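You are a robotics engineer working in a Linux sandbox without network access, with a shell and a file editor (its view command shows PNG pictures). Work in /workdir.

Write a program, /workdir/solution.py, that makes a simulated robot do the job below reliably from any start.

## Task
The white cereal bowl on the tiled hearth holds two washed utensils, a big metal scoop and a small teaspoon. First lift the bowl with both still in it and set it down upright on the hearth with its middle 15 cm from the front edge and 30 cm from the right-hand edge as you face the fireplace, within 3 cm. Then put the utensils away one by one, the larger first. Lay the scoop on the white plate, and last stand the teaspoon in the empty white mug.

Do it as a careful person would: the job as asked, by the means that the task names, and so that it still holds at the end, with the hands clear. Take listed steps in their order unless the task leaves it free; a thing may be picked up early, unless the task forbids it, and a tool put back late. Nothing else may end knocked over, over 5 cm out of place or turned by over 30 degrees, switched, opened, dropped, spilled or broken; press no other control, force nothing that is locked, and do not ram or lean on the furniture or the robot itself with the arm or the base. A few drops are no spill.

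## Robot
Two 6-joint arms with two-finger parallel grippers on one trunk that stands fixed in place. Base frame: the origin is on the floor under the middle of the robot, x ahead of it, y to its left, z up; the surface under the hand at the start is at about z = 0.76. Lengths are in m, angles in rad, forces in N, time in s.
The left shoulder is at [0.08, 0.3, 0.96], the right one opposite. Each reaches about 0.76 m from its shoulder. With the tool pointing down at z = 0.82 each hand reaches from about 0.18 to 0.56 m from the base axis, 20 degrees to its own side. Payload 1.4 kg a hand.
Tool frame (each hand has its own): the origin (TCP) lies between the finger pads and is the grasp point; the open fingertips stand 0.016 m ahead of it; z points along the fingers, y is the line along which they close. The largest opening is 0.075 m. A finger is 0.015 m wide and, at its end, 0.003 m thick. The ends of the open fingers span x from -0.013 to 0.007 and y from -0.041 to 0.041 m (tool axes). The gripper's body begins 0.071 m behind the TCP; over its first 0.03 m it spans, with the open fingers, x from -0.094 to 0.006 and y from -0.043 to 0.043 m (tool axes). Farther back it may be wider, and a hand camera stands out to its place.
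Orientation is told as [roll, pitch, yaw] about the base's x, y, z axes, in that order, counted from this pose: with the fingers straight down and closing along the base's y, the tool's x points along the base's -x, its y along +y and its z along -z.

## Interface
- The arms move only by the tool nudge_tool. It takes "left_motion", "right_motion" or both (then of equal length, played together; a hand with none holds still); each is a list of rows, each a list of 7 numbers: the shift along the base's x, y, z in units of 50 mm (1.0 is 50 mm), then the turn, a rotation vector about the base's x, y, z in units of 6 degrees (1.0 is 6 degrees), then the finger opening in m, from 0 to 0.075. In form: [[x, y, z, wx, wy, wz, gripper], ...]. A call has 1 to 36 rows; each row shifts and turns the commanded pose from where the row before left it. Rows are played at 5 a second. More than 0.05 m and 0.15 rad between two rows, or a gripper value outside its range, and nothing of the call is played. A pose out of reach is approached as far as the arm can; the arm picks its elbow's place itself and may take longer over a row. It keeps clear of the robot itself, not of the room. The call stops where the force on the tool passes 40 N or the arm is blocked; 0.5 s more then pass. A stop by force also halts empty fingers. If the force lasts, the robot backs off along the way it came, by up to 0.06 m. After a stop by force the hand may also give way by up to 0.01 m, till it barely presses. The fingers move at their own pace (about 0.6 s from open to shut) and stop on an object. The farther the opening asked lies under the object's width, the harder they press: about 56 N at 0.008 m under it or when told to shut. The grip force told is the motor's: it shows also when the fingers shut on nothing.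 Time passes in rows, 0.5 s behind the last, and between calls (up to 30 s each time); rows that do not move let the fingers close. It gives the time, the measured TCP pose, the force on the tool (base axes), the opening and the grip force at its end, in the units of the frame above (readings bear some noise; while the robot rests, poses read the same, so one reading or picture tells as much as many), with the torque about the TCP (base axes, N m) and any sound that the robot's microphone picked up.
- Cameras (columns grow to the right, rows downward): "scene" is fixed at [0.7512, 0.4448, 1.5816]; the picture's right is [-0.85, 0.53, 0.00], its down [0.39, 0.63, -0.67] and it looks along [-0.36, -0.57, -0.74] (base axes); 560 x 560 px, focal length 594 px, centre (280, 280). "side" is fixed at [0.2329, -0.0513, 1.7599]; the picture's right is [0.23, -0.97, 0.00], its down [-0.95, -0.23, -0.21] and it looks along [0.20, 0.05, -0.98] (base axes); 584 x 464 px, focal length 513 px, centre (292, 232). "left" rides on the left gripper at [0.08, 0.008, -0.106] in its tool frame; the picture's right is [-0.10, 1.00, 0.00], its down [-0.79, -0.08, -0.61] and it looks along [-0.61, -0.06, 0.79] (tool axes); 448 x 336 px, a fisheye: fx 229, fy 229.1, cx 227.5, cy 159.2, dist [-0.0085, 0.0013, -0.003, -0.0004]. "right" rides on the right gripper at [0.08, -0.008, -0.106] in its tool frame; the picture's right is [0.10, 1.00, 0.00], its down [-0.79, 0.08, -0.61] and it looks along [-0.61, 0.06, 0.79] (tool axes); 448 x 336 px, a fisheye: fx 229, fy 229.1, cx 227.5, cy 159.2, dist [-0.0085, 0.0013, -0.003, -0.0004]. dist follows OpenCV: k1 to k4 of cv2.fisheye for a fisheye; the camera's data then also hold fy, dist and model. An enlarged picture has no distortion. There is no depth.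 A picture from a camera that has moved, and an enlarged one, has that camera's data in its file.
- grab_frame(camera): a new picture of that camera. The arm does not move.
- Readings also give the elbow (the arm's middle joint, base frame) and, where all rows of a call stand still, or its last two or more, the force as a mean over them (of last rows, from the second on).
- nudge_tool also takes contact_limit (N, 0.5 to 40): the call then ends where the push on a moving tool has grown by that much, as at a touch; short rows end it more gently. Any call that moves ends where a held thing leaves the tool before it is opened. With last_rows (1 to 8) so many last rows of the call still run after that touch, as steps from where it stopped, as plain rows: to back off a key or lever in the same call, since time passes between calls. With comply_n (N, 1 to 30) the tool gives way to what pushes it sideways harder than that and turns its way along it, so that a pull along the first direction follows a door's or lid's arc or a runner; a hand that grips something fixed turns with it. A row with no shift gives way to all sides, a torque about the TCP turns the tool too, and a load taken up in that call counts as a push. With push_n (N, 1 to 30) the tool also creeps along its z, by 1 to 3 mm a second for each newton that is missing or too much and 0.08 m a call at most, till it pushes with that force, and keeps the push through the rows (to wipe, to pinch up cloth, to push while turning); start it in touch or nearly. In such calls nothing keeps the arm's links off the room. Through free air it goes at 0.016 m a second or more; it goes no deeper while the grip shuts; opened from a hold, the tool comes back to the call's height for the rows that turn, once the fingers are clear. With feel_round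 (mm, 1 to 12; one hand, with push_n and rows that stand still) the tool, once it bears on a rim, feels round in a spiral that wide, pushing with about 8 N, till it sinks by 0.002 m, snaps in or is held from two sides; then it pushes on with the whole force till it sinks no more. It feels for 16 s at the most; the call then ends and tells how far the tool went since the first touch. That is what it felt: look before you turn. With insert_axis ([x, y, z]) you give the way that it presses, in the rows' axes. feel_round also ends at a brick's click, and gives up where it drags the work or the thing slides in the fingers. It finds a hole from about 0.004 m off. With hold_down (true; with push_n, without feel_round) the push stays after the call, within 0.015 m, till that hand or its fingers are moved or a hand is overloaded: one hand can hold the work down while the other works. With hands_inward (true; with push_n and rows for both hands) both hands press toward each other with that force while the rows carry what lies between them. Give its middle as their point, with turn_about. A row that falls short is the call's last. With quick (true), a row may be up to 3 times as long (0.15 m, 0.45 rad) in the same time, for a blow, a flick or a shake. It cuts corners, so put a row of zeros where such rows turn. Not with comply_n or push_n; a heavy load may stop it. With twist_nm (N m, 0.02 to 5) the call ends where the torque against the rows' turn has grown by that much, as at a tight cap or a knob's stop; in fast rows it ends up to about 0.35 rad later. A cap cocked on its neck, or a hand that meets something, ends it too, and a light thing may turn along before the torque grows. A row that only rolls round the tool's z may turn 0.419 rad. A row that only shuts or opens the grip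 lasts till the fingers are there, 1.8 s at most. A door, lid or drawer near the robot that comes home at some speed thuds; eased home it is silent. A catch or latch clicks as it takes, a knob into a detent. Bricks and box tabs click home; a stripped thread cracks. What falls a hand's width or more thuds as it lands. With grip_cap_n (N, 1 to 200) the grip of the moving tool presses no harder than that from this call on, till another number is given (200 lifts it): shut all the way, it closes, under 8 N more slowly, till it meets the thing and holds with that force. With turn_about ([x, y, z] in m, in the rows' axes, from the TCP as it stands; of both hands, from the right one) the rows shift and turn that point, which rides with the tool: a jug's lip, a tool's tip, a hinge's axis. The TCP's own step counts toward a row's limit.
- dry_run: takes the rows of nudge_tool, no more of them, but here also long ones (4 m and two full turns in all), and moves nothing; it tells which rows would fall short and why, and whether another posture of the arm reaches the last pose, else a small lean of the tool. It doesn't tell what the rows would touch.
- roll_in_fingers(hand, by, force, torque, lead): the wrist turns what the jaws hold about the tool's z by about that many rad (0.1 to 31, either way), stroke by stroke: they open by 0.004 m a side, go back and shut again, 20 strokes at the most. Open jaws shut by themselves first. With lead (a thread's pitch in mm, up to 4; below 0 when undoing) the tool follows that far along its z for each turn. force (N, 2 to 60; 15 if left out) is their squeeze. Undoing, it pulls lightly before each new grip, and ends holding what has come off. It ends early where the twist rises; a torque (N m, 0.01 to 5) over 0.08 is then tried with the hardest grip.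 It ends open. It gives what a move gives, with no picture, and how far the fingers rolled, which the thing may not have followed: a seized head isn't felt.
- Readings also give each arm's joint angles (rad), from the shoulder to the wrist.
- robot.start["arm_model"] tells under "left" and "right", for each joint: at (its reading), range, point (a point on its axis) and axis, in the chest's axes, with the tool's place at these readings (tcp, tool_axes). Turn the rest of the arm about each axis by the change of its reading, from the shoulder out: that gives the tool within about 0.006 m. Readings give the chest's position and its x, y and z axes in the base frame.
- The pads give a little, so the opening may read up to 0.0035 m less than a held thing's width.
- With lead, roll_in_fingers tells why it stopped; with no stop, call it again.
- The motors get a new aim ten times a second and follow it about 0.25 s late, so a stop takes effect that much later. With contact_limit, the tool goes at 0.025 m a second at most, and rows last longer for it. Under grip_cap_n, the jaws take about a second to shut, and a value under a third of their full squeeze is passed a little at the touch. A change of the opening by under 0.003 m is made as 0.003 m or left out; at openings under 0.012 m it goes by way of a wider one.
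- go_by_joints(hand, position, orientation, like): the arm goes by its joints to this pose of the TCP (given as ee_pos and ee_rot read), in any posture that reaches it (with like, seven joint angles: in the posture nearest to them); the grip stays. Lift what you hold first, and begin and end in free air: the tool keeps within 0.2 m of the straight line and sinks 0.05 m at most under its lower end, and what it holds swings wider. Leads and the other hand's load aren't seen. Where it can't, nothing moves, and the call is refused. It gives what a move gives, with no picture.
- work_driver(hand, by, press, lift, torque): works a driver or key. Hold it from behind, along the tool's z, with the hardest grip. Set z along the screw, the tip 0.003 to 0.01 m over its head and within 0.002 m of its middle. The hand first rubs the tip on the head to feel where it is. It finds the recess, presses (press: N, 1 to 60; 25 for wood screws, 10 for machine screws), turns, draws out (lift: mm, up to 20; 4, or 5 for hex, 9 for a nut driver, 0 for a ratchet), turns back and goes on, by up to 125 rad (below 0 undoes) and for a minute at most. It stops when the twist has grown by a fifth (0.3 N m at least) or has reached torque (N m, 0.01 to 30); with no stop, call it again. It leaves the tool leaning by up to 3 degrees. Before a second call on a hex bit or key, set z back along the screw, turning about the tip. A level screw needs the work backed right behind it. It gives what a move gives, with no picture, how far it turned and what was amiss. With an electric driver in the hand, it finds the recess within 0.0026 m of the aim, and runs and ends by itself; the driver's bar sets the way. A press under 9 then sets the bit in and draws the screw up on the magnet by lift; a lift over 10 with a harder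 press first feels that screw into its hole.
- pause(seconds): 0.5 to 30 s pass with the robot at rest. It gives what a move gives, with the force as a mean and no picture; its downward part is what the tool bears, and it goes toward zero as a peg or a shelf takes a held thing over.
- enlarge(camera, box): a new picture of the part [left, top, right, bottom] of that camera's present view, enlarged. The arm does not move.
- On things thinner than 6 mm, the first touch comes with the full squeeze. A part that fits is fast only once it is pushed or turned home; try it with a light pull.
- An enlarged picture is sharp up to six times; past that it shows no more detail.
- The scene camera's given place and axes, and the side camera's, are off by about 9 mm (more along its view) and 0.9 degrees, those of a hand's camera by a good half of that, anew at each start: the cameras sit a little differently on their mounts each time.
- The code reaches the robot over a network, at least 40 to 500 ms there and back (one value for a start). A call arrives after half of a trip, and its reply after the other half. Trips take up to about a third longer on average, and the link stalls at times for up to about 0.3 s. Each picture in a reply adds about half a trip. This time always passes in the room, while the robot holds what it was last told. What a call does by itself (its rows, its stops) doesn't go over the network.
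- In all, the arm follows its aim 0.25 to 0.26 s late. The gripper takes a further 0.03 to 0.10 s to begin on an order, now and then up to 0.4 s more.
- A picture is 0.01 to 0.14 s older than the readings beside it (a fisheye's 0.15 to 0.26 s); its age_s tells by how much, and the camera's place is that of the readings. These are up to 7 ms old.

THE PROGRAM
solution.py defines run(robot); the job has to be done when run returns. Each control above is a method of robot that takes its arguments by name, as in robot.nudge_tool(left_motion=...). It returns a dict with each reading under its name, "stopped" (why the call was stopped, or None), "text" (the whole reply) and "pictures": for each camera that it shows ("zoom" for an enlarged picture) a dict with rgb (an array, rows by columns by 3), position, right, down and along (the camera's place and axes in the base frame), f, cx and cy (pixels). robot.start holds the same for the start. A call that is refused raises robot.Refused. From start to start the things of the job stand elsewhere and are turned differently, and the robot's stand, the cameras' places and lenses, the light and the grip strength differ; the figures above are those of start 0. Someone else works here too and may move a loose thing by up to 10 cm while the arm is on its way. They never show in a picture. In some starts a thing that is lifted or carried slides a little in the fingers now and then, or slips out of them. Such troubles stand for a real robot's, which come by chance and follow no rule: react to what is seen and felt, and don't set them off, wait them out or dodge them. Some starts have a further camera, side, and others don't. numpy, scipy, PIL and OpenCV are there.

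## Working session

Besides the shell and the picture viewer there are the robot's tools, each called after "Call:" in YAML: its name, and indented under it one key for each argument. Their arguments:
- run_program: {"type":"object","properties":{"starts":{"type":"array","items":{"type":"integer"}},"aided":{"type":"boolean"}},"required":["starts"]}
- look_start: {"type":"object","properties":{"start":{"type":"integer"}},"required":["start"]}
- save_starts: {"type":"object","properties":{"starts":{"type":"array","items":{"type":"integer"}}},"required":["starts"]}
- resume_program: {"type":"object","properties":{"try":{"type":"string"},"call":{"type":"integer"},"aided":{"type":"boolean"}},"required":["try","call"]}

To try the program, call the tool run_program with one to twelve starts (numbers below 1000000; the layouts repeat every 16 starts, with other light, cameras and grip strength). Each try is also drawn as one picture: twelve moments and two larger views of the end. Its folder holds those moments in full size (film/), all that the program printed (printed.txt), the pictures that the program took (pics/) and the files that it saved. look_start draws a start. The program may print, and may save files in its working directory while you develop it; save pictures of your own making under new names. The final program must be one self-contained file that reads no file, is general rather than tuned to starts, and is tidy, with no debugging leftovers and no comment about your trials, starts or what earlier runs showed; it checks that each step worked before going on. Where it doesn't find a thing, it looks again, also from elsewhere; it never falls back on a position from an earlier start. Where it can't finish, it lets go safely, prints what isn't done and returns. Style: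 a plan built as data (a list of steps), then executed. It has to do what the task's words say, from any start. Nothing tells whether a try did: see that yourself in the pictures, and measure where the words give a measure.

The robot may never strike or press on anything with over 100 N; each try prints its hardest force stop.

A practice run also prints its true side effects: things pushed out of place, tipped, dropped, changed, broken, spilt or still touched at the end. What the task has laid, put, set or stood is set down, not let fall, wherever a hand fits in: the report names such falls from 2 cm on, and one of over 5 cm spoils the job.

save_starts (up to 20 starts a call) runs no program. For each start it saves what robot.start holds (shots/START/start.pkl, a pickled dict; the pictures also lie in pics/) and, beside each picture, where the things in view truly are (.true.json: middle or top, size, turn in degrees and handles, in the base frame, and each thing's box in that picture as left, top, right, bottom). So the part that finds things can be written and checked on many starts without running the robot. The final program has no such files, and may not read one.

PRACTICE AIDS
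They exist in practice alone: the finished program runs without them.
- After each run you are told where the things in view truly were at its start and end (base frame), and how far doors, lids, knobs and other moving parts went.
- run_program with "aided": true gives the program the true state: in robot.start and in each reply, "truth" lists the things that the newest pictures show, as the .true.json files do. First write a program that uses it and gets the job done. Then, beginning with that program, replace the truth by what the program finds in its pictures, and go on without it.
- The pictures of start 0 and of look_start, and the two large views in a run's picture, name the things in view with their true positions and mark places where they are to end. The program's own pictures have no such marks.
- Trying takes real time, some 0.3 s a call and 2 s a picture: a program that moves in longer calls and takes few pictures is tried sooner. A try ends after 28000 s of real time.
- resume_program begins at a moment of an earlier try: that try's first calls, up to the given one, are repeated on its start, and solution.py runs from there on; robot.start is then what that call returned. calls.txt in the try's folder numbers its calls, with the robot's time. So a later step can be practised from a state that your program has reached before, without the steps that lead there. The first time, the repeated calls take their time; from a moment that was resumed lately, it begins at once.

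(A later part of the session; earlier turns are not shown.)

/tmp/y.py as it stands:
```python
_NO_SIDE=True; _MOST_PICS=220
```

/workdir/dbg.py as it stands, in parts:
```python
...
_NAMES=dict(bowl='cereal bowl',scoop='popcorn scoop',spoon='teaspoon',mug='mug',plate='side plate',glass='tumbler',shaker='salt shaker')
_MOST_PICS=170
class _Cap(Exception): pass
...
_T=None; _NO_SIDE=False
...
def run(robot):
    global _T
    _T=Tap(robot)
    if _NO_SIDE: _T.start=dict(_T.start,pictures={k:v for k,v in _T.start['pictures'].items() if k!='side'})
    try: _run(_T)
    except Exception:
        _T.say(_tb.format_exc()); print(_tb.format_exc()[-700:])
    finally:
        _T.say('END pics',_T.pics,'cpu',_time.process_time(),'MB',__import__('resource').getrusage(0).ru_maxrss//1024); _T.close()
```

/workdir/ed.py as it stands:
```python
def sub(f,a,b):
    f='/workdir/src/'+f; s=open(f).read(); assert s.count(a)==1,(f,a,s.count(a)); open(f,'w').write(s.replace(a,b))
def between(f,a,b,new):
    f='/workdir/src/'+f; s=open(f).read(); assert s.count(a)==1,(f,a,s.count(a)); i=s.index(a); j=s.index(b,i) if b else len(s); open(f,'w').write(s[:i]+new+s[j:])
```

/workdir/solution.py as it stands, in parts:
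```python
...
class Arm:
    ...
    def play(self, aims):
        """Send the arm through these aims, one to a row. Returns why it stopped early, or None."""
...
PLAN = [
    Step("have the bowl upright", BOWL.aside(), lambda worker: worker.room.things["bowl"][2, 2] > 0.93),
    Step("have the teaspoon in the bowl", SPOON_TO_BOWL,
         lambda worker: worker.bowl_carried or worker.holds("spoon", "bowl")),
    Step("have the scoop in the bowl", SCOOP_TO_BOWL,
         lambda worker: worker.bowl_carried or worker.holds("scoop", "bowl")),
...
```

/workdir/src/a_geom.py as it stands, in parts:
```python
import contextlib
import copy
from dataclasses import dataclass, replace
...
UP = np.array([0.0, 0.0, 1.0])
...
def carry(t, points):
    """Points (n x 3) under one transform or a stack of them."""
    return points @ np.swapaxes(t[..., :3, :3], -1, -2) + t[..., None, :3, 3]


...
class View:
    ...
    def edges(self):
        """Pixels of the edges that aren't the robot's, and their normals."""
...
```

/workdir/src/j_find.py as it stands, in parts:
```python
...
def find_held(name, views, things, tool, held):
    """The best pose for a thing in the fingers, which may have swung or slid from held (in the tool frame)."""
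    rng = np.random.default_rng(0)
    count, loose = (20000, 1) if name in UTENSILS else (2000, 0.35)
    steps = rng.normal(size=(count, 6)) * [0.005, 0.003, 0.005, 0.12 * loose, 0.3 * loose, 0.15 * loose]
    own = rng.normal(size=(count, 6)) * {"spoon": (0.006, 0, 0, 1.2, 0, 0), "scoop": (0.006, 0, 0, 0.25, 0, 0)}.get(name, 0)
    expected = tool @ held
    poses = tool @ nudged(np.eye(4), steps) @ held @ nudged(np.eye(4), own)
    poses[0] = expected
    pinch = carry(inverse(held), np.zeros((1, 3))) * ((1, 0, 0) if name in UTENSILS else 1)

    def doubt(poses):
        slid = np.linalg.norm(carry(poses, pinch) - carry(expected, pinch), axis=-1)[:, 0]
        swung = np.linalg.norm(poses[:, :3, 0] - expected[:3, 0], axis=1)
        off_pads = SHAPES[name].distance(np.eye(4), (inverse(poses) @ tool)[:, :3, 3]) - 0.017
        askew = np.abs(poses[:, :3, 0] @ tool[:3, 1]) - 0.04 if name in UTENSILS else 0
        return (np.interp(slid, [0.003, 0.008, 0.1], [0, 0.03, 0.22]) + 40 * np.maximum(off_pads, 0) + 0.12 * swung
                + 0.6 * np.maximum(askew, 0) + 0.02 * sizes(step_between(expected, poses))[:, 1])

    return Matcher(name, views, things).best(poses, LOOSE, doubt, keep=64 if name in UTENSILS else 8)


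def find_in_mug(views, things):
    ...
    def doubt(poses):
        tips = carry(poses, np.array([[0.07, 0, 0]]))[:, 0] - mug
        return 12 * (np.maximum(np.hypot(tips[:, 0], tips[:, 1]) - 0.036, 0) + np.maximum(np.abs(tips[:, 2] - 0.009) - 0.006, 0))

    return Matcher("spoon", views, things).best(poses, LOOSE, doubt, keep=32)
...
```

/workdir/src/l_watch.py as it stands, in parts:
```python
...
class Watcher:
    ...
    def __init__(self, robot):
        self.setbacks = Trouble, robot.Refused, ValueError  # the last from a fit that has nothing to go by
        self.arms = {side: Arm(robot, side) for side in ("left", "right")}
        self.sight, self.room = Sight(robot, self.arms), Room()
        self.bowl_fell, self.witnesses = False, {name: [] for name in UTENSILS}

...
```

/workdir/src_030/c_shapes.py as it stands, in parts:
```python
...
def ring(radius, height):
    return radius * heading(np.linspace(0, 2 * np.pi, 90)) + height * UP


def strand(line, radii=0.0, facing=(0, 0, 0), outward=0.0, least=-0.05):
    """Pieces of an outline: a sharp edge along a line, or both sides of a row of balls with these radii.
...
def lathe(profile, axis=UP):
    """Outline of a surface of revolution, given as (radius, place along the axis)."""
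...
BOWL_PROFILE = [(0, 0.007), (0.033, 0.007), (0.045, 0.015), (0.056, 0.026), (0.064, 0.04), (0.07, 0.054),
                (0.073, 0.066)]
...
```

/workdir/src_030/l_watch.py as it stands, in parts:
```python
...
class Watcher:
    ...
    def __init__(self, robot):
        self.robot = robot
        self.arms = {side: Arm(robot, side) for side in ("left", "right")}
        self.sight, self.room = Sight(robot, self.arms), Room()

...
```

```bash
cd /workdir && export OMP_NUM_THREADS=1 && python - <<'E'
from ed import *
sub('l_watch.py','''        self.setbacks = Trouble''','''        self.robot = robot
        self.setbacks = Trouble''')
E
cat build.py; sed -n '30,40p' src/b_tiles.py; cat src/c_shapes.py src/d_kin.py src/e_body.py; awk 'length>120{print FILENAME": "FNR": "length}' src/*.py
```

```text
import glob,sys
def source(extra=None):
    s=''.join(open(f).read() for f in sorted(glob.glob('/workdir/src/*.py')))
    if extra: s+='\n'+open(extra).read()
    return s
if __name__=='__main__':
    open('/workdir/core.py','w').write(source())
    open('/workdir/solution.py','w').write(source(sys.argv[1] if len(sys.argv)>1 else None))
    best = np.argmax(np.abs(waves[:90]) + np.abs(waves[90:]))
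    phases = np.angle(waves[[best, best + 90]]) * TILE / (2 * np.pi)
    axes = turn(angles[best] * UP)
    return pose(axes, middle + axes[:, :2] @ phases)


def joint_samples(view, tiles, reach):
    """Points on the joints that the view shows sharply enough, with the directions across them."""
    foot = carry(inverse(tiles), view.place[None])[0]
    lines = np.arange(-int(reach / TILE) - 1, int(reach / TILE) + 2)
    along = (lines[:, None] + np.linspace(0.14, 0.86, 6)).ravel()

# ----------------------------------------------------------------------------- shapes of the things

def resampled(corners, spacing):
    """Evenly spaced points on a polyline."""
    corners = np.asarray(corners, float)
    run = np.r_[0, np.cumsum(np.linalg.norm(np.diff(corners, axis=0), axis=1))]
    stops = np.linspace(0, run[-1], max(2, int(run[-1] / spacing) + 1))
    return np.stack([np.interp(stops, run, column) for column in corners.T], -1)


def revolved(profile):
    """Points on the surface that a profile (radius, height) sweeps about z."""
    rings = [r * heading(np.linspace(0, 2 * np.pi, int(r * 3000) + 2)) + h * UP
             for r, h in resampled(profile, 0.002)]
    return np.concatenate(rings)


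def table_values(table, cells):
    """Entries of a 3-d table at the nearest cells; 1 outside it."""
    flat = cells.reshape(-1, 3).T
    return ndimage.map_coordinates(table, flat, order=0, cval=1.0).reshape(cells.shape[:-1])


def ring(radius, height):
    return radius * heading(np.linspace(0, 2 * np.pi, 90)) + height * UP


def strand(line, radii=0.0, facing=(0, 0, 0), outward=0.0, least=-0.05):
    """Pieces of an outline: a sharp edge along a line, or both sides of a row of balls with these radii.

    A piece shows only on the side it faces (in the thing's axes, plus outward from its z axis), by at least least.
    Columns: middle (3), direction (3), radius, its growth, side, facing (3), least, length.
    """
    radii = np.broadcast_to(radii, len(line))
    run = np.r_[0, np.cumsum(np.linalg.norm(np.diff(np.c_[line, radii], axis=0), axis=1))]
    rows = resampled(np.c_[line, radii], min(0.003, run[-1] / 12))
    middles, steps = (rows[1:] + rows[:-1]) / 2, np.diff(rows, axis=0)
    lengths = np.linalg.norm(steps[:, :3], axis=1)
    faces = np.add(facing, outward * unit(middles[:, :3] * [1, 1, 0]))
    return np.concatenate([np.c_[middles[:, :3], unit(steps[:, :3]), middles[:, 3], steps[:, 3] / lengths,
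                                 0 * lengths + side, faces, 0 * lengths + least, np.linalg.norm(steps, axis=1)]
                           for side in ((1, -1) if radii.any() else (1,))])


def lathe(profile, axis=UP):
    """Outline of a surface of revolution, given as (radius, place along the axis)."""
    radius, along = ndimage.gaussian_filter1d(resampled(profile, 0.002), 2, axis=0, mode="nearest").T
    slope = np.gradient(radius, along)
    pieces = strand(along[:, None] * axis, radius)
    slope = np.interp(pieces[:, :3] @ axis, along, slope)
    pieces[:, :3] += (pieces[:, 6] * slope)[:, None] * axis
    pieces[:, 6], pieces[:, 7] = pieces[:, 6] * np.hypot(1, slope), slope / np.hypot(1, slope)
    return pieces


class Shape:
    """A surface in its own frame, with its outline, a table of distances to it and a coarse cover of balls."""

    CELL, RANGE = 0.002, 0.07

    def __init__(self, surface, outline, thickness, spacing):
        self.surface, self.outline = surface, np.concatenate(outline)
        self.length = self.outline[:, -1].sum()
        self.middle = (surface.min(0) + surface.max(0)) / 2
        self.reach = np.linalg.norm(surface - self.middle, axis=1).max()
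        self.low = surface.min(0) - self.RANGE
        empty = np.ones(((surface.max(0) + self.RANGE - self.low) / self.CELL).astype(int) + 2, bool)
        empty[tuple(np.rint((surface - self.low) / self.CELL).astype(int).T)] = False
        self.table = (ndimage.distance_transform_edt(empty) * self.CELL - thickness / 2).astype(np.float32)
        _, picks = np.unique(np.floor(surface / spacing), axis=0, return_index=True)
        self.balls = np.c_[surface[picks], np.full(len(picks), thickness / 2)]

    def distance(self, at, points):
        return table_values(self.table, ((points - at[:3, 3]) @ at[:3, :3] - self.low) / self.CELL)

    def contour(self, eyes, every):
        """Points, directions and seen lengths of the outline's pieces, from eyes in the thing's frame."""
        pieces = np.split(self.outline[::every], [3, 6, 7, 8, 9, 12, 13], 1)
        middle, way, radius, growth, side, facing, least, length = pieces
        far = np.linalg.norm(middle - eyes[:, None], axis=-1, keepdims=True)
        sight = (middle - eyes[:, None]) / far
        cosine = np.sum(sight * way, -1, keepdims=True)
        sine = np.sqrt(np.maximum(1 - cosine ** 2, 1e-6))
        lengthwise = (way - cosine * sight) / sine
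        back = -radius / far
        along = (-growth - back * cosine) / sine
        rest = 1 - back ** 2 - along ** 2
        normal = back * sight + along * lengthwise + side * np.sqrt(np.abs(rest)) * np.cross(sight, lengthwise)
        shows = (rest > 0) & (np.sum(facing * np.where(radius > 0, normal, -sight), -1, keepdims=True) > least)
        return middle + radius * normal, np.cross(sight, normal), (every * length * sine * shows)[..., 0]


# Crockery: the origin is under the middle, the profile runs through the middle of the wall.
BOWL_PROFILE = [(0, 0.007), (0.033, 0.007), (0.045, 0.015), (0.056, 0.026), (0.064, 0.04), (0.07, 0.054),
                (0.073, 0.066)]
PLATE_PROFILE = [(0, 0.007), (0.064, 0.007), (0.08, 0.012), (0.098, 0.018)]
MUG_PROFILE = [(0, 0.006), (0.037, 0.006), (0.0375, 0.093)]
GLASS_PROFILE = [(0, 0.002), (0.034, 0.002), (0.039, 0.091)]
SHAKER_PROFILE = [(0, 0.002), (0.019, 0.002), (0.016, 0.055), (0.014, 0.08), (0, 0.086)]
MUG_HANDLE = [(0.038, 0, 0.078), (0.058, 0, 0.081), (0.071, 0, 0.067), (0.071, 0, 0.046), (0.057, 0, 0.029),
              (0.038, 0, 0.024)]

# Scoop: the origin is where the handle meets the back plate, x runs along the handle, z to the open side.
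SCOOP_SECTIONS = np.array(  # x, half width, height of the edge, height of the keel
    [(0, 0.0353, 0.012, -0.018), (-0.03, 0.0372, 0.015, -0.016), (-0.06, 0.0375, 0.0163, -0.0145),
     (-0.08, 0.0372, 0.0155, -0.013), (-0.1, 0.0353, 0.012, -0.012), (-0.113, 0.032, 0.007, -0.010),
     (-0.123, 0.0245, 0.002, -0.008), (-0.13, 0.013, -0.003, -0.007), (-0.133, 0, -0.006, -0.006)])
SCOOP_HANDLE = np.array([(0, 0.008), (0.018, 0.007), (0.04, 0.008), (0.06, 0.0095), (0.074, 0.0097),
                         (0.082, 0.0075), (0.087, 0)])  # x, radius

# Teaspoon: the origin is its middle, x runs toward the hollow's tip, z to the hollow's open side.
SPOON_SECTIONS = np.array(  # x, half width, height
    [(-0.07, 0.001, 0.003), (-0.066, 0.0042, 0.003), (-0.055, 0.0042, 0.0025), (-0.03, 0.0031, 0.004),
     (0, 0.0021, 0.0058), (0.016, 0.0015, 0.005), (0.025, 0.003, 0.0026), (0.033, 0.011, 0.0015),
     (0.044, 0.0143, 0.0005), (0.056, 0.0121, 0.0006), (0.0665, 0.007, 0.0008), (0.07, 0, 0.0015)])


def scoop_surface():
    arc = np.linspace(0, np.pi, 60)
    parts = [revolved(SCOOP_HANDLE[:, ::-1])[:, [2, 0, 1]]]
    for x, width, edge, keel in resampled(SCOOP_SECTIONS, 0.002):
        parts.append(np.c_[0 * arc + x, width * np.cos(arc), edge + (keel - edge) * np.sin(arc) ** 0.8])
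    back = parts[1]
    return np.concatenate(parts + [back[0] * UP + (back - back[0] * UP) * k for k in np.linspace(0, 1, 16)])


def spoon_surface():
    across = np.linspace(-1, 1, 15)
    return np.concatenate([np.c_[0 * across + x, width * across,
                                 height - max(0, width - 0.005) * 0.7 * (1 - across ** 2)]
                           for x, width, height in resampled(SPOON_SECTIONS, 0.002)])


def scoop_outline():
    x, width, edge, keel = SCOOP_SECTIONS.T
    arc = np.linspace(0, np.pi, 30)
    back = np.c_[0 * arc, width[0] * np.cos(arc), edge[0] + (keel - edge)[0] * np.sin(arc) ** 0.8]
    return [strand(np.c_[x, side * width, edge], facing=(0, side, 1), least=-1) for side in (1, -1)] + [
        strand(back[[0, -1]]), strand(back, facing=(1, 0, -1), least=-0.65),
        strand(np.c_[x, 0 * x, keel + width][:4], width[:4], -UP), lathe(SCOOP_HANDLE[:, ::-1], np.eye(3)[0])]


def spoon_outline():
    x, width, height = SPOON_SECTIONS[6:].T
    keel = height - np.maximum(width - 0.005, 0) * 0.7 + 0.001
    return [strand(SPOON_SECTIONS * [1, side, 1]) for side in (1, -1)] + [
        strand(np.c_[x, 0 * x, keel], 0.001, -UP, least=0.85)]


SHAPES = {
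    "bowl": Shape(np.r_[revolved(BOWL_PROFILE), revolved([(0.032, 0.002), (0.032, 0.007)])],
                  [strand(ring(*BOWL_PROFILE[-1]), 0.002, UP, least=-0.1), lathe(np.add(BOWL_PROFILE[2:], (0.002, -0.001)))],
                  0.004, 0.022),
    "plate": Shape(revolved(PLATE_PROFILE), [strand(ring(*PLATE_PROFILE[-1]), 0.002, outward=1)], 0.004, 0.03),
    "mug": Shape(np.concatenate([revolved(MUG_PROFILE)] + [resampled(MUG_HANDLE, 0.002) + (0, y, 0)
                                                           for y in (-0.005, 0, 0.005)]),
                 [strand(ring(0.038, 0.094), 0.002), lathe([(0.0383, 0.005), (0.04, 0.093)]),
                  strand(ring(0.0373, 0.002), outward=1), strand(np.array(MUG_HANDLE), 0.0065)], 0.005, 0.02),
    "glass": Shape(revolved(GLASS_PROFILE), [strand(ring(*GLASS_PROFILE[-1])), strand(ring(*GLASS_PROFILE[1])),
                                             lathe(GLASS_PROFILE[1:])], 0.004, 0.02),
    "shaker": Shape(revolved(SHAKER_PROFILE),
                    [lathe([(0.0178, 0.004), (0.0162, 0.051)]), strand(ring(0.0178, 0.004), outward=1),
                     strand(ring(0.016, 0.068), outward=1), strand(ring(0.0158, 0.08))], 0.004, 0.012),
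    "scoop": Shape(scoop_surface(), scoop_outline(), 0.002, 0.014),
    "spoon": Shape(spoon_surface(), spoon_outline(), 0.002, 0.008),
}

# ----------------------------------------------------------------------------- arm kinematics

FINGERS_DOWN = np.diag([-1.0, 1.0, -1.0])
MOVING = [0, 1, 3, 4, 5, 6]
LEAST_BEND = 0.52  # with a straighter elbow the readings can't be trusted


class Linkage:
    """Kinematics of one arm: a turntable, three pitch joints, a wrist swing and a roll."""

    def __init__(self, model, chest):
        self.at = np.array(model["at"])[MOVING]
        self.low, self.high = np.array(model["range"])[MOVING].T
        self.points = np.array(model["point"])[MOVING] + chest
        self.axes = unit(np.array(model["axis"])[MOVING])
        rotation = Rotation.from_matrix(np.array(model["tool_axes"]).T).as_matrix()
        self.home = pose(rotation, np.array(model["tcp"]) + chest)
        base, shoulder, elbow, forearm_end, swing, roll = self.points
        wrist = roll + self.axes[5] * ((swing - roll) @ self.axes[5])
        self.base = np.r_[base[:2], shoulder[2]]
        self.offset = np.linalg.norm(shoulder - self.base)
        self.lengths = np.linalg.norm(np.diff([shoulder, elbow, forearm_end, wrist], axis=0), axis=1)
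        self.wrist_in_tool = carry(inverse(self.home), wrist[None])[0]
        self.zero, _ = self._angles(self.home)
        moved = [self._angles(self.tool(self.at + 0.01 * e))[0] - self.zero for e in np.eye(6)]
        self.signs = np.sign(np.diag(moved))

    def _angles(self, tool):
        """Joint angles up to sign and zero, and the elbow's bend (below 0: beyond a straight arm)."""
        wrist = tool[..., :3, :3] @ self.wrist_in_tool + tool[..., :3, 3] - self.base
        azimuth = np.arctan2(wrist[..., 1], wrist[..., 0])
        out = heading(azimuth)
        side = np.cross(UP, out)
        along = tool[..., :3, 2]
        hand = np.arctan2(np.sum(along * out, -1), -along[..., 2])
        upper, fore, last = self.lengths
        r = np.sum(wrist * out, -1) - self.offset - last * np.sin(hand)
        h = wrist[..., 2] + last * np.cos(hand)
        span = np.hypot(r, h)
        bend = np.arccos(np.clip((span ** 2 - upper ** 2 - fore ** 2) / (2 * upper * fore), -1, 1))
        lift = np.arctan2(h, r) + np.arctan2(fore * np.sin(bend), upper + fore * np.cos(bend))
        swing = np.arcsin(np.clip(np.sum(along * side, -1), -1, 1))
        hinge = unit(np.cross(side, along))
        roll = np.arctan2(np.sum(hinge * tool[..., :3, 1], -1), np.sum(hinge * tool[..., :3, 0], -1))
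        return np.stack([azimuth, lift, bend, hand - lift + bend, swing, roll], -1), np.where(
            bend > 0, bend, 10 * (upper + fore - span))

    def joints(self, tool):
        """Joint angles for tool poses, and their least distance from a limit (below 0: out of reach)."""
        angles, bend = self._angles(tool)
        joints = self.at + self.signs * wrapped(angles - self.zero)
        margin = np.minimum(joints - self.low, self.high - joints).min(-1)
        return joints, np.minimum(margin, bend - LEAST_BEND)

    def frames(self, joints):
        """How each link has moved from its place in the model."""
        moved, result = np.eye(4), []
        for k in range(6):
            rotation = turn((joints[..., k, None] - self.at[k]) * self.axes[k])
            moved = moved @ pose(rotation, self.points[k] - rotation @ self.points[k])
            result.append(moved)
        return result

    def tool(self, joints):
        return self.frames(joints)[-1] @ self.home

    def hinges(self, joints):
        """Points and axes of the six joints."""
        frames = np.stack(self.frames(joints), -3)
        axes = np.einsum("...kij,kj->...ki", frames[..., :3, :3], self.axes)
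        return np.einsum("...kij,kj->...ki", frames[..., :3, :3], self.points) + frames[..., :3, 3], axes


def read_pose(reply, side):
    rotation = Rotation.from_euler("xyz", reply[side + "_ee_rot"]).as_matrix() @ FINGERS_DOWN
    return pose(rotation, reply[side + "_ee_pos"])


def tool_pose(place, azimuth, lean, roll=0.0):
    """A tool that leans forward from straight down, toward azimuth, and is rolled about its own axis."""
    azimuth, lean, roll = (np.asarray(a, float)[..., None] for a in (azimuth, lean, roll))
    return pose(turn(azimuth * UP) @ turn(lean * [0, -1, 0]) @ FINGERS_DOWN @ turn(roll * UP), place)


# Balls (x, y, z, radius) that cover the hand, in the tool frame; a finger's y counts from its pad.
FINGER_BALLS = np.array(
    [(0, 0.002, 0.011, 0.0045), (-0.002, 0.003, 0.001, 0.006), (-0.002, 0.006, -0.013, 0.007),
     (-0.015, 0.006, -0.015, 0.007), (-0.003, 0.010, -0.030, 0.010), (-0.022, 0.010, -0.030, 0.009),
     (-0.004, 0.014, -0.046, 0.011), (-0.024, 0.014, -0.045, 0.011), (-0.042, 0.014, -0.044, 0.011)]
    + [(x, 0.016, z, 0.012) for x in (-0.005, -0.025, -0.045, -0.064, -0.083) for z in (-0.062, -0.082)])
PALM_BALLS = np.array(
    [(x, y, -0.086, 0.016) for x in (-0.009, -0.033, -0.056, -0.079) for y in (-0.028, 0, 0.028)]
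    + [(-0.044, 0, -0.122, 0.033), (-0.044, 0, -0.166, 0.04), (-0.088, 0, -0.112, 0.021),
       (0.09, 0, -0.119, 0.026), (0.055, 0, -0.122, 0.014), (0.03, 0, -0.124, 0.012),
       (0.005, 0, -0.126, 0.012)])

# Balls on the arm: the share of each of the six joints' points in the ball's middle, and its radius.
UPPER_ARM_BALLS = [(0, 1 - k, k, 0, 0, 0, 0.045) for k in np.linspace(0, 0.8, 5)]
LIMB_BALLS = np.array(
    [(0, 0, 0, 0.5, 0.5, 0, 0.04), (0, 0, 0, 0, 1, 0, 0.056), (0, 0, 0, 0, 0, 1, 0.04)]
    + [(0, 0, 1 - k, k, 0, 0, 0.045) for k in np.linspace(0, 1, 6)] + UPPER_ARM_BALLS)


def hand_balls(opening):
    finger = FINGER_BALLS + [0, opening / 2, 0, 0]
    return np.r_[finger, finger * [1, -1, 1, 1], PALM_BALLS]


# A finger's outline as its hand's camera sees it: up the outer side, over the tip, down the pad.
FINGER_OUTLINE = [(0.005, 0.016, -0.030), (0.005, 0.013, -0.023), (0.005, 0.0102, -0.017),
                  (0.005, 0.0077, -0.0105), (0.005, 0.0057, 0.002), (0.005, 0.0035, 0.0135),
                  (0.005, 0.0025, 0.0156), (0.005, 0.0005, 0.0156), (-0.0045, 0, 0.0152), (-0.011, 0, 0.009),
                  (-0.018, 0, 0.002), (-0.0215, 0, -0.0035)]


def finger_shift(views, mount, opening):
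    """Where the fingers really are in the tool frame, from pictures taken with the hand wide open."""
    line = resampled(FINGER_OUTLINE, 0.0012) + [0, opening / 2, 0]
    lines = [line, line * [1, -1, 1]]
    points = np.concatenate(lines)
    tangents = np.concatenate([unit(np.gradient(part, axis=0)) for part in lines])
    lens = copy.copy(views[0])
    lens.pose = mount

    def scorer(blur):
        slopes = [view.slopes(blur) for view in views]

        def score(steps):
            pixels, normals = lens.outline(carry(nudged(np.eye(4), steps), points), tangents)
            found = np.array([lookup(table, pixels) for table in slopes])
            across = found[..., :2] * normals[..., :1] + found[..., 2:] * normals[..., 1:]
            return np.tanh(np.linalg.norm(across * [2, 3], axis=-1)).mean((0, 2)) - 20 * np.sum(steps[:, 3:] ** 2, 1)
        return score

    shifts = combinations(*[np.arange(-0.02, 0.021, 0.002)] * 3, 0, 0, 0)
    step = shifts[np.concatenate([*map(scorer(2), np.array_split(shifts, 10))]).argmax()]
    for blur, spread in ((1.4, 0.0015), (0.7, 0.0005)):
        step, _ = climb(scorer(blur), step, [spread] * 3 + [0.004] * 3)
    return nudged(np.eye(4), step)

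src/c_shapes.py: 153: 125
src/j_find.py: 263: 124
src/j_find.py: 293: 129
src/k_hearth.py: 2: 125
```

```bash
cd /workdir && export OMP_NUM_THREADS=1 && python - <<'E'
from ed import *
sub('c_shapes.py','''                  [strand(ring(*BOWL_PROFILE[-1]), 0.002, UP, least=-0.1), lathe(np.add(BOWL_PROFILE[2:], (0.002, -0.001)))],
                  0.004, 0.022),''','''                  [strand(ring(*BOWL_PROFILE[-1]), 0.002, UP, least=-0.1),
                   lathe(np.add(BOWL_PROFILE[2:], (0.002, -0.001)))], 0.004, 0.022),''')
sub('j_find.py','''    own = rng.normal(size=(count, 6)) * {"spoon": (0.006, 0, 0, 1.2, 0, 0), "scoop": (0.006, 0, 0, 0.25, 0, 0)}.get(name, 0)
''','''    play = {"spoon": (0.006, 0, 0, 1.2, 0, 0), "scoop": (0.006, 0, 0, 0.25, 0, 0)}  # along and round the handle
    own = rng.normal(size=(count, 6)) * play.get(name, 0)
''')
sub('j_find.py','''        tips = carry(poses, np.array([[0.07, 0, 0]]))[:, 0] - mug
        return 12 * (np.maximum(np.hypot(tips[:, 0], tips[:, 1]) - 0.036, 0) + np.maximum(np.abs(tips[:, 2] - 0.009) - 0.006, 0))
''','''        x, y, z = (carry(poses, np.array([[0.07, 0, 0]]))[:, 0] - mug).T
        return 12 * (np.maximum(np.hypot(x, y) - 0.036, 0) + np.maximum(np.abs(z - 0.009) - 0.006, 0))
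''')
import glob,re
for f in glob.glob('src/*.py'):
    s=open(f).read(); s2=re.sub(r'^# -{20,} (.*)$',lambda m:'# '+'-'*(100-len(m.group(1)))+' '+m.group(1),s,flags=re.M); open(f,'w').write(s2)
sub('a_geom.py','import contextlib\n','''"""Carry the cereal bowl to its place on the hearth, lay the scoop on the plate, stand the teaspoon in the mug.

The joints between the hearth's tiles tell where every camera, and so each hand, truly is. The things are found by
laying their outlines on the pictures' edges. The job is the list PLAN, at the end of this file: the robot looks, runs
the errand of the first step that isn't done, and looks again.
"""
import contextlib
''')
E
python build.py; awk 'length>120{print FILENAME": "FNR": "length}' solution.py; python - <<'E'
import ast,re,collections
src=open('/workdir/solution.py').read(); t=ast.parse(src)
names=collections.Counter(re.findall(r'[A-Za-z_]\w*',src))
defs=[n.name for n in ast.walk(t) if isinstance(n,(ast.FunctionDef,ast.ClassDef))]
tg=[x.id for n in ast.walk(t) if isinstance(n,ast.Assign) for a in n.targets for x in ast.walk(a) if isinstance(x,ast.Name) and isinstance(x.ctx,ast.Store)]
at=[x.attr for x in ast.walk(t) if isinstance(x,ast.Attribute) and isinstance(x.ctx,ast.Store)]
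print('unused',[d for d in set(defs+tg+at) if names[d]==1])
loads=collections.Counter(x.attr for x in ast.walk(t) if isinstance(x,ast.Attribute) and isinstance(x.ctx,ast.Load))
print('attr never read',[a for a in set(at) if not loads[a]])
print('methods never called',[n.name for c in ast.walk(t) if isinstance(c,ast.ClassDef) for n in c.body if isinstance(n,ast.FunctionDef) and not loads[n.name] and not n.name.startswith('__')])
for f in ast.walk(t):
    if isinstance(f,ast.FunctionDef):
        st={x.id for x in ast.walk(f) if isinstance(x,ast.Name) and isinstance(x.ctx,ast.Store)}|{a.arg for a in f.args.args}
        ld={x.id for x in ast.walk(f) if isinstance(x,ast.Name) and isinstance(x.ctx,ast.Load)}
        if st-ld-{'_','self'}: print(f.name,st-ld-{'_','self'})
E
```

```text
unused []
attr never read []
methods never called []
```

```bash
cd /workdir && grep -n "\.reach\b" src/*.py | grep -v "arm.reach" ; python - <<'E'
from ed import *
sub('c_shapes.py','''        self.reach = np.linalg.norm(surface - self.middle, axis=1).max()
''','')
s=open('dbg.py').read()
s=s.replace("    if _NO_SIDE: _T.start","    if _NO_SIDE is True or _NO_SIDE=='mix' and int(np.sum(robot.start['pictures']['scene']['rgb'],dtype=np.int64))%2: print('(no side)'); _T.start")
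s=s.replace("_MOST_PICS=170","_MOST_PICS=220")
open('dbg.py','w').write(s)
E
echo "_NO_SIDE='mix'" > /tmp/y.py; cat dbg.py /tmp/y.py > dbgmix.py; python build.py dbgmix.py; cp -r src src_040
```

```text
src/c_shapes.py:66:        self.reach = np.linalg.norm(surface - self.middle, axis=1).max()
```

Call:
run_program:
  starts: [104,106,109,110,111,112,113,114,131,122]
  aided: true

```text
start 104: the program ran to its end; ended at 327 s after 133 calls; force stops 0; side effects: none; picture: runs/040_start104/film.png
truly, at the start (base frame, m): cereal bowl middle [0.709, 0.03, 0.794], turned -90.0 degrees; hearth front strip top [0.395, 0.45, 0.76], turned -90.0 degrees; popcorn scoop middle [0.734, 0.026, 0.841], turned -77.0 degrees; side plate middle [0.46, 0.301, 0.77], turned 161.0 degrees; teaspoon middle [0.709, 0.029, 0.824], turned -90.0 degrees; mug middle [0.335, 0.068, 0.807], turned 127.0 degrees; tumbler middle [0.61, -0.25, 0.806], turned -90.0 degrees; salt shaker middle [0.689, -0.11, 0.804], turned -90.0 degrees; popcorn bowl middle [0.715, 0.587, 0.825], turned -90.0 degrees
truly, at the end (base frame, m): cereal bowl middle [0.401, -0.202, 0.794], turned -73.0 degrees; hearth front strip top [0.395, 0.45, 0.76], turned -90.0 degrees; popcorn scoop middle [0.478, 0.286, 0.789], turned -51.0 degrees; side plate middle [0.46, 0.301, 0.77], turned 161.0 degrees; teaspoon middle [0.347, 0.051, 0.837], turned 128.0 degrees; mug middle [0.335, 0.068, 0.807], turned 127.0 degrees
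truly, parts that move: orange can ring pull turns from 0 (shut) to 100 (open) degrees: -0 at the start, -0 to -0 on the way, -0 at the end; sound switch slides from 0 (shut) to 7 (open) mm: 0 at the start, 0 to 0 on the way, 0 at the end; repeat switch slides from 0 (shut) to 7 (open) mm: 0 at the start, 0 to 0 on the way, 0 at the end; key lock switch slides from 0 (shut) to 7 (open) mm: 0 at the start, 0 to 0 on the way, 0 at the end; recorder pause button slides from 0 (shut) to 2 (open) mm: -0 at the start, -0 to -0 on the way, -0 at the end
All done.

start 106: the program ran to its end; ended at 398 s after 129 calls; force stops 0; side effects: none; picture: runs/040_start106/film.png
truly, at the start (base frame, m): cereal bowl middle [0.687, 0.447, 0.794], turned -45.0 degrees; hearth front strip top [0.103, 0.456, 0.76], turned -45.0 degrees; popcorn scoop middle [0.708, 0.462, 0.841], turned -32.0 degrees; side plate middle [0.461, 0.503, 0.77], turned -45.0 degrees; teaspoon middle [0.688, 0.446, 0.824], turned -45.0 degrees; mug middle [0.45, 0.199, 0.807], turned -143.0 degrees; popcorn bowl middle [0.232, 0.779, 0.825], turned -45.0 degrees; orange can ring pull middle [0.518, 0.704, 0.888], turned to -0.0 degrees (shut 0.0, open 100.0); orange drink can middle [0.515, 0.702, 0.825], turned -63.0 degrees
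truly, at the end (base frame, m): cereal bowl middle [0.562, 0.005, 0.794], turned -143.0 degrees; hearth front strip top [0.103, 0.456, 0.76], turned -45.0 degrees; popcorn scoop middle [0.49, 0.503, 0.788], turned -11.0 degrees; side plate middle [0.461, 0.503, 0.77], turned -45.0 degrees; teaspoon middle [0.481, 0.196, 0.83], turned 125.0 degrees; mug middle [0.45, 0.199, 0.807], turned -143.0 degrees; orange can ring pull middle [0.518, 0.704, 0.888], turned to -0.0 degrees (shut 0.0, open 100.0); popcorn bowl middle [0.232, 0.779, 0.825], turned -45.0 degrees; orange drink can middle [0.515, 0.702, 0.825], turned -63.0 degrees; recorder counter reset button middle [0.568, 0.817, 0.876], slid to -0.0 (shut 0.0, open 0.002); cassette slot flap middle [0.548, 0.866, 0.959], turned to -0.0 degrees (shut 0.0, open 90.0); tracking knob middle [0.432, 0.953, 0.933], turned to -0.0 degrees (shut -90.0, open 90.0)
truly, parts that move: orange can ring pull turns from 0 (shut) to 100 (open) degrees: -0 at the start, -0 to -0 on the way, -0 at the end; recorder counter reset button slides from 0 (shut) to 2 (open) mm: -0 at the start, -0 to -0 on the way, -0 at the end; cassette slot flap turns from 0 (shut) to 90 (open) degrees: -0 at the start, -0 to -0 on the way, -0 at the end; selector sixth input button slides from 0 (shut) to 3 (open) mm: -0 at the start, -0 to -0 on the way, -0 at the end; tracking knob turns from -90 (shut) to 90 (open) degrees: -0 at the start, -0 to -0 on the way, -0 at the end; selector fifth input button slides from 0 (shut) to 3 (open) mm: -0 at the start, -0 to -0 on the way, -0 at the end; television power button slides from 0 (shut) to 3 (open) mm: -0 at the start, -0 to -0 on the way, -0 at the end; television next channel button slides from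 0 (shut) to 2 (open) mm: -0 at the start, -0 to -0 on the way, -0 at the end
(no side)
All done.

start 109: the program ran to its end; ended at 331 s after 135 calls; force stops 0; side effects: none; picture: runs/040_start109/film.png
truly, at the start (base frame, m): cereal bowl middle [0.61, 0.013, 0.794], turned -90.0 degrees; hearth front strip top [0.395, 0.35, 0.76], turned -90.0 degrees; popcorn scoop middle [0.635, 0.01, 0.841], turned -77.0 degrees; side plate middle [0.402, 0.298, 0.77], turned -169.0 degrees; teaspoon middle [0.61, 0.012, 0.824], turned -90.0 degrees; mug middle [0.38, -0.065, 0.807], turned -135.0 degrees; tumbler middle [0.61, -0.35, 0.806], turned -90.0 degrees; salt shaker middle [0.59, -0.127, 0.804], turned -90.0 degrees; popcorn bowl middle [0.715, 0.487, 0.825], turned -90.0 degrees
truly, at the end (base frame, m): cereal bowl middle [0.399, -0.301, 0.794], turned -59.0 degrees; hearth front strip top [0.395, 0.35, 0.76], turned -90.0 degrees; popcorn scoop middle [0.423, 0.281, 0.789], turned -43.0 degrees; side plate middle [0.402, 0.298, 0.77], turned -169.0 degrees; teaspoon middle [0.392, -0.028, 0.832], turned -85.0 degrees; mug middle [0.38, -0.065, 0.807], turned -135.0 degrees; tumbler middle [0.61, -0.35, 0.806], turned -90.0 degrees
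truly, parts that move: orange can ring pull turns from 0 (shut) to 100 (open) degrees: -0 at the start, -0 to -0 on the way, -0 at the end; recorder pause button slides from 0 (shut) to 2 (open) mm: -0 at the start, -0 to -0 on the way, -0 at the end; recorder stop button slides from 0 (shut) to 2 (open) mm: -0 at the start, -0 to -0 on the way, -0 at the end; cassette slot flap turns from 0 (shut) to 90 (open) degrees: -0 at the start, -0 to -0 on the way, -0 at the end; recorder record button slides from 0 (shut) to 2 (open) mm: -0 at the start, -0 to -0 on the way, -0 at the end; recorder fast forward button slides from 0 (shut) to 2 (open) mm: -0 at the start, -0 to -0 on the way, -0 at the end
All done.

start 110: the program ran to its end; ended at 342 s after 125 calls; force stops 0; side effects: none; picture: runs/040_start110/film.png
truly, at the start (base frame, m): cereal bowl middle [0.66, 0.015, 0.794], turned -90.0 degrees; hearth front strip top [0.445, 0.4, 0.76], turned -90.0 degrees; popcorn scoop middle [0.685, 0.011, 0.841], turned -77.0 degrees; side plate middle [0.425, 0.187, 0.77], turned 88.0 degrees; teaspoon middle [0.66, 0.014, 0.824], turned -90.0 degrees; mug middle [0.41, -0.01, 0.807], turned -48.0 degrees; tumbler middle [0.66, -0.3, 0.806], turned -90.0 degrees; salt shaker middle [0.64, -0.125, 0.804], turned -90.0 degrees; popcorn bowl middle [0.765, 0.537, 0.825], turned -90.0 degrees
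truly, at the end (base frame, m): cereal bowl middle [0.454, -0.239, 0.794], turned -153.0 degrees; hearth front strip top [0.445, 0.4, 0.76], turned -90.0 degrees; popcorn scoop middle [0.41, 0.184, 0.792], turned -134.0 degrees; side plate middle [0.425, 0.187, 0.77], turned 88.0 degrees; teaspoon middle [0.418, 0.003, 0.83], turned 177.0 degrees; mug middle [0.41, -0.01, 0.807], turned -48.0 degrees
truly, parts that move: orange can ring pull turns from 0 (shut) to 100 (open) degrees: -0 at the start, -0 to -0 on the way, -0 at the end
(no side)
All done.

start 111: the program ran to its end; ended at 317 s after 129 calls; force stops 0; side effects: none; picture: runs/040_start111/film.png
truly, at the start (base frame, m): cereal bowl middle [0.669, 0.03, 0.794], turned -90.0 degrees; hearth front strip top [0.495, 0.45, 0.76], turned -90.0 degrees; popcorn scoop middle [0.694, 0.026, 0.841], turned -77.0 degrees; side plate middle [0.539, 0.282, 0.77], turned -136.0 degrees; teaspoon middle [0.669, 0.029, 0.824], turned -90.0 degrees; mug middle [0.403, 0.008, 0.807], turned -97.0 degrees; salt shaker middle [0.649, -0.11, 0.804], turned -90.0 degrees; tumbler middle [0.71, -0.25, 0.806], turned -90.0 degrees
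truly, at the end (base frame, m): cereal bowl middle [0.493, -0.195, 0.794], turned -84.0 degrees; hearth front strip top [0.495, 0.45, 0.76], turned -90.0 degrees; popcorn scoop middle [0.539, 0.234, 0.788], turned -82.0 degrees; side plate middle [0.539, 0.282, 0.77], turned -136.0 degrees; teaspoon middle [0.387, 0.04, 0.833], turned -35.0 degrees; mug middle [0.403, 0.008, 0.807], turned -97.0 degrees
truly, parts that move: orange can ring pull turns from 0 (shut) to 100 (open) degrees: -0 at the start, -0 to -0 on the way, -0 at the end
All done.

start 112: the program ran to its end; ended at 317 s after 114 calls; force stops 0; side effects: none; picture: runs/040_start112/film.png
truly, at the start (base frame, m): cereal bowl middle [0.66, -0.076, 0.794], turned -90.0 degrees; hearth front strip top [0.445, 0.4, 0.76], turned -90.0 degrees; popcorn scoop middle [0.684, -0.079, 0.841], turned -78.0 degrees; side plate middle [0.493, 0.152, 0.77], turned -157.0 degrees; teaspoon middle [0.66, -0.077, 0.824], turned -90.0 degrees; mug middle [0.404, -0.06, 0.807], turned -5.0 degrees; salt shaker middle [0.64, -0.216, 0.804], turned -90.0 degrees; tumbler middle [0.66, -0.3, 0.806], turned -90.0 degrees; popcorn bowl middle [0.765, 0.537, 0.825], turned -90.0 degrees
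truly, at the end (base frame, m): cereal bowl middle [0.451, -0.245, 0.794], turned -100.0 degrees; popcorn scoop middle [0.514, 0.136, 0.79], turned -42.0 degrees; side plate middle [0.493, 0.152, 0.77], turned -157.0 degrees; teaspoon middle [0.391, -0.041, 0.829], turned -102.0 degrees; mug middle [0.404, -0.06, 0.807], turned -4.0 degrees
truly, parts that move: orange can ring pull turns from 0 (shut) to 100 (open) degrees: -0 at the start, -0 to -0 on the way, -0 at the end
(no side)
All done.

start 113: the program ran to its end; ended at 358 s after 116 calls; force stops 0; side effects: none; picture: runs/040_start113/film.png
truly, at the start (base frame, m): cereal bowl middle [0.66, 0.088, 0.794], turned -90.0 degrees; hearth front strip top [0.445, 0.4, 0.76], turned -90.0 degrees; popcorn scoop middle [0.683, 0.085, 0.841], turned -79.0 degrees; side plate middle [0.448, 0.282, 0.77], turned 81.0 degrees; teaspoon middle [0.66, 0.087, 0.824], turned -90.0 degrees; mug middle [0.399, 0.035, 0.807], turned 134.0 degrees; tumbler middle [0.66, -0.3, 0.806], turned -90.0 degrees; salt shaker middle [0.64, -0.052, 0.804], turned -90.0 degrees; popcorn bowl middle [0.765, 0.537, 0.825], turned -90.0 degrees
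truly, at the end (base frame, m): cereal bowl middle [0.446, -0.254, 0.794], turned -158.0 degrees; hearth front strip top [0.445, 0.4, 0.76], turned -90.0 degrees; popcorn scoop middle [0.43, 0.273, 0.791], turned -135.0 degrees; side plate middle [0.448, 0.282, 0.77], turned 81.0 degrees; teaspoon middle [0.433, 0.022, 0.831], turned -177.0 degrees; mug middle [0.399, 0.035, 0.807], turned 134.0 degrees
truly, parts that move: orange can ring pull turns from 0 (shut) to 100 (open) degrees: -0 at the start, -0 to -0 on the way, -0 at the end; recorder record button slides from 0 (shut) to 2 (open) mm: -0 at the start, -0 to -0 on the way, -0 at the end; key lock switch slides from 0 (shut) to 7 (open) mm: 0 at the start, 0 to 0 on the way, 0 at the end; repeat switch slides from 0 (shut) to 7 (open) mm: 0 at the start, 0 to 0 on the way, 0 at the end; sound switch slides from 0 (shut) to 7 (open) mm: 0 at the start, 0 to 0 on the way, 0 at the end
(no side)
All done.

start 114: the program ran to its end; ended at 334 s after 128 calls; force stops 0; side effects: none; picture: runs/040_start114/film.png
truly, at the start (base frame, m): cereal bowl middle [0.578, -0.02, 0.794], turned -90.0 degrees; hearth front strip top [0.445, 0.4, 0.76], turned -90.0 degrees; popcorn scoop middle [0.604, -0.024, 0.841], turned -76.0 degrees; side plate middle [0.43, 0.258, 0.77], turned -139.0 degrees; teaspoon middle [0.578, -0.021, 0.824], turned -90.0 degrees; mug middle [0.382, -0.032, 0.807], turned 75.0 degrees; salt shaker middle [0.558, -0.16, 0.804], turned -90.0 degrees; tumbler middle [0.66, -0.3, 0.806], turned -90.0 degrees; popcorn bowl middle [0.765, 0.537, 0.825], turned -90.0 degrees
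truly, at the end (base frame, m): cereal bowl middle [0.448, -0.248, 0.794], turned -45.0 degrees; hearth front strip top [0.445, 0.4, 0.76], turned -90.0 degrees; popcorn scoop middle [0.453, 0.24, 0.788], turned -39.0 degrees; side plate middle [0.43, 0.258, 0.77], turned -139.0 degrees; teaspoon middle [0.37, -0.026, 0.832], turned -85.0 degrees; mug middle [0.382, -0.032, 0.807], turned 75.0 degrees
truly, parts that move: orange can ring pull turns from 0 (shut) to 100 (open) degrees: -0 at the start, -0 to -0 on the way, -0 at the end
All done.

start 131: the program ran to its end; ended at 1237 s after 409 calls; force stops 0; side effects: none; picture: runs/040_start131/film.png
truly, at the start (base frame, m): cereal bowl middle [0.744, 0.362, 0.794], turned -45.0 degrees; hearth front strip top [0.173, 0.385, 0.76], turned -45.0 degrees; popcorn scoop middle [0.765, 0.378, 0.841], turned -31.0 degrees; side plate middle [0.518, 0.419, 0.77], turned -45.0 degrees; teaspoon middle [0.745, 0.361, 0.824], turned -45.0 degrees; mug middle [0.491, 0.135, 0.807], turned -167.0 degrees; orange can ring pull middle [0.589, 0.633, 0.888], turned to -0.0 degrees (shut 0.0, open 100.0); orange drink can middle [0.586, 0.631, 0.825], turned -63.0 degrees; popcorn bowl middle [0.303, 0.709, 0.825], turned -45.0 degrees; salt shaker middle [0.829, 0.249, 0.804], turned -45.0 degrees
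truly, at the end (base frame, m): cereal bowl middle [0.634, -0.069, 0.794], turned -85.0 degrees; hearth front strip top [0.173, 0.385, 0.76], turned -45.0 degrees; popcorn scoop middle [0.545, 0.414, 0.79], turned -37.0 degrees; side plate middle [0.518, 0.419, 0.77], turned -45.0 degrees; teaspoon middle [0.621, -0.09, 0.805], turned -112.0 degrees; mug middle [0.491, 0.135, 0.807], turned -167.0 degrees; popcorn bowl middle [0.303, 0.709, 0.825], turned -45.0 degrees; orange can ring pull middle [0.589, 0.633, 0.888], turned to -0.0 degrees (shut 0.0, open 100.0); orange drink can middle [0.586, 0.631, 0.825], turned -63.0 degrees; tracking knob middle [0.502, 0.882, 0.933], turned to -0.0 degrees (shut -90.0, open 90.0); recorder eject button middle [0.547, 0.836, 0.873], slid to -0.0 (shut 0.0, open 0.002); selector sixth input button middle [0.551, 0.86, 1.016], slid to -0.0 (shut 0.0, open 0.003); selector fifth input button middle [0.54, 0.872, 1.016], slid to -0.0 (shut 0.0, open 0.003); selector fourth input button middle [0.528, 0.884, 1.016], slid to -0.0 (shut 0.0, open 0.003); selector third input button middle [0.516, 0.895, 1.016], slid to -0.0 (shut 0.0, open 0.003); cassette slot flap middle [0.619, 0.795, 0.959], turned to -0.0 degrees (shut 0.0, open 90.0)
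truly, parts that move: orange can ring pull turns from 0 (shut) to 100 (open) degrees: -0 at the start, -0 to -0 on the way, -0 at the end; sound switch slides from 0 (shut) to 7 (open) mm: 0 at the start, 0 to 0 on the way, 0 at the end; repeat switch slides from 0 (shut) to 7 (open) mm: 0 at the start, 0 to 0 on the way, 0 at the end; key lock switch slides from 0 (shut) to 7 (open) mm: 0 at the start, 0 to 0 on the way, 0 at the end; selector sixth input button slides from 0 (shut) to 3 (open) mm: -0 at the start, -0 to -0 on the way, -0 at the end; cassette slot flap turns from 0 (shut) to 90 (open) degrees: -0 at the start, -0 to -0 on the way, -0 at the end; selector second input button slides from 0 (shut) to 3 (open) mm: -0 at the start, -0 to -0 on the way, -0 at the end; selector tape button slides from 0 (shut) to 3 (open) mm: -0 at the start, -0 to -0 on the way, -0 at the end
(no side)
Trouble: the teaspoon is out of the fingers.
Not seen to be done: stand the teaspoon in the mug.

start 122: the program ran to its end; ended at 330 s after 138 calls; force stops 0; side effects: none; picture: runs/040_start122/film.png
truly, at the start (base frame, m): cereal bowl middle [0.687, 0.447, 0.794], turned -45.0 degrees; hearth front strip top [0.103, 0.456, 0.76], turned -45.0 degrees; popcorn scoop middle [0.708, 0.462, 0.841], turned -32.0 degrees; side plate middle [0.461, 0.503, 0.77], turned -45.0 degrees; teaspoon middle [0.688, 0.446, 0.824], turned -45.0 degrees; mug middle [0.45, 0.199, 0.807], turned -143.0 degrees; popcorn bowl middle [0.232, 0.779, 0.825], turned -45.0 degrees; orange can ring pull middle [0.518, 0.704, 0.888], turned to -0.0 degrees (shut 0.0, open 100.0); orange drink can middle [0.515, 0.702, 0.825], turned -63.0 degrees
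truly, at the end (base frame, m): cereal bowl middle [0.565, 0.001, 0.794], turned -127.0 degrees; hearth front strip top [0.103, 0.456, 0.76], turned -45.0 degrees; popcorn scoop middle [0.488, 0.512, 0.788], turned 8.0 degrees; side plate middle [0.461, 0.503, 0.77], turned -45.0 degrees; teaspoon middle [0.465, 0.19, 0.831], turned 72.0 degrees; mug middle [0.452, 0.201, 0.807], turned -146.0 degrees; popcorn bowl middle [0.232, 0.779, 0.825], turned -45.0 degrees; orange can ring pull middle [0.518, 0.704, 0.888], turned to -0.0 degrees (shut 0.0, open 100.0); orange drink can middle [0.515, 0.702, 0.825], turned -63.0 degrees; cassette slot flap middle [0.548, 0.866, 0.959], turned to -0.0 degrees (shut 0.0, open 90.0)
truly, parts that move: orange can ring pull turns from 0 (shut) to 100 (open) degrees: -0 at the start, -0 to -0 on the way, -0 at the end; cassette slot flap turns from 0 (shut) to 90 (open) degrees: -0 at the start, -0 to -0 on the way, -0 at the end; selector sixth input button slides from 0 (shut) to 3 (open) mm: -0 at the start, -0 to -0 on the way, -0 at the end; tracking knob turns from -90 (shut) to 90 (open) degrees: -0 at the start, -0 to -0 on the way, -0 at the end; selector fifth input button slides from 0 (shut) to 3 (open) mm: -0 at the start, -0 to -0 on the way, -0 at the end; selector fourth input button slides from 0 (shut) to 3 (open) mm: -0 at the start, -0 to -0 on the way, -0 at the end; selector third input button slides from 0 (shut) to 3 (open) mm: -0 at the start, -0 to -0 on the way, -0 at the end; sound switch slides from 0 (shut) to 7 (open) mm: 0 at the start, 0 to 0 on the way, 0 at the end
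All done.
```

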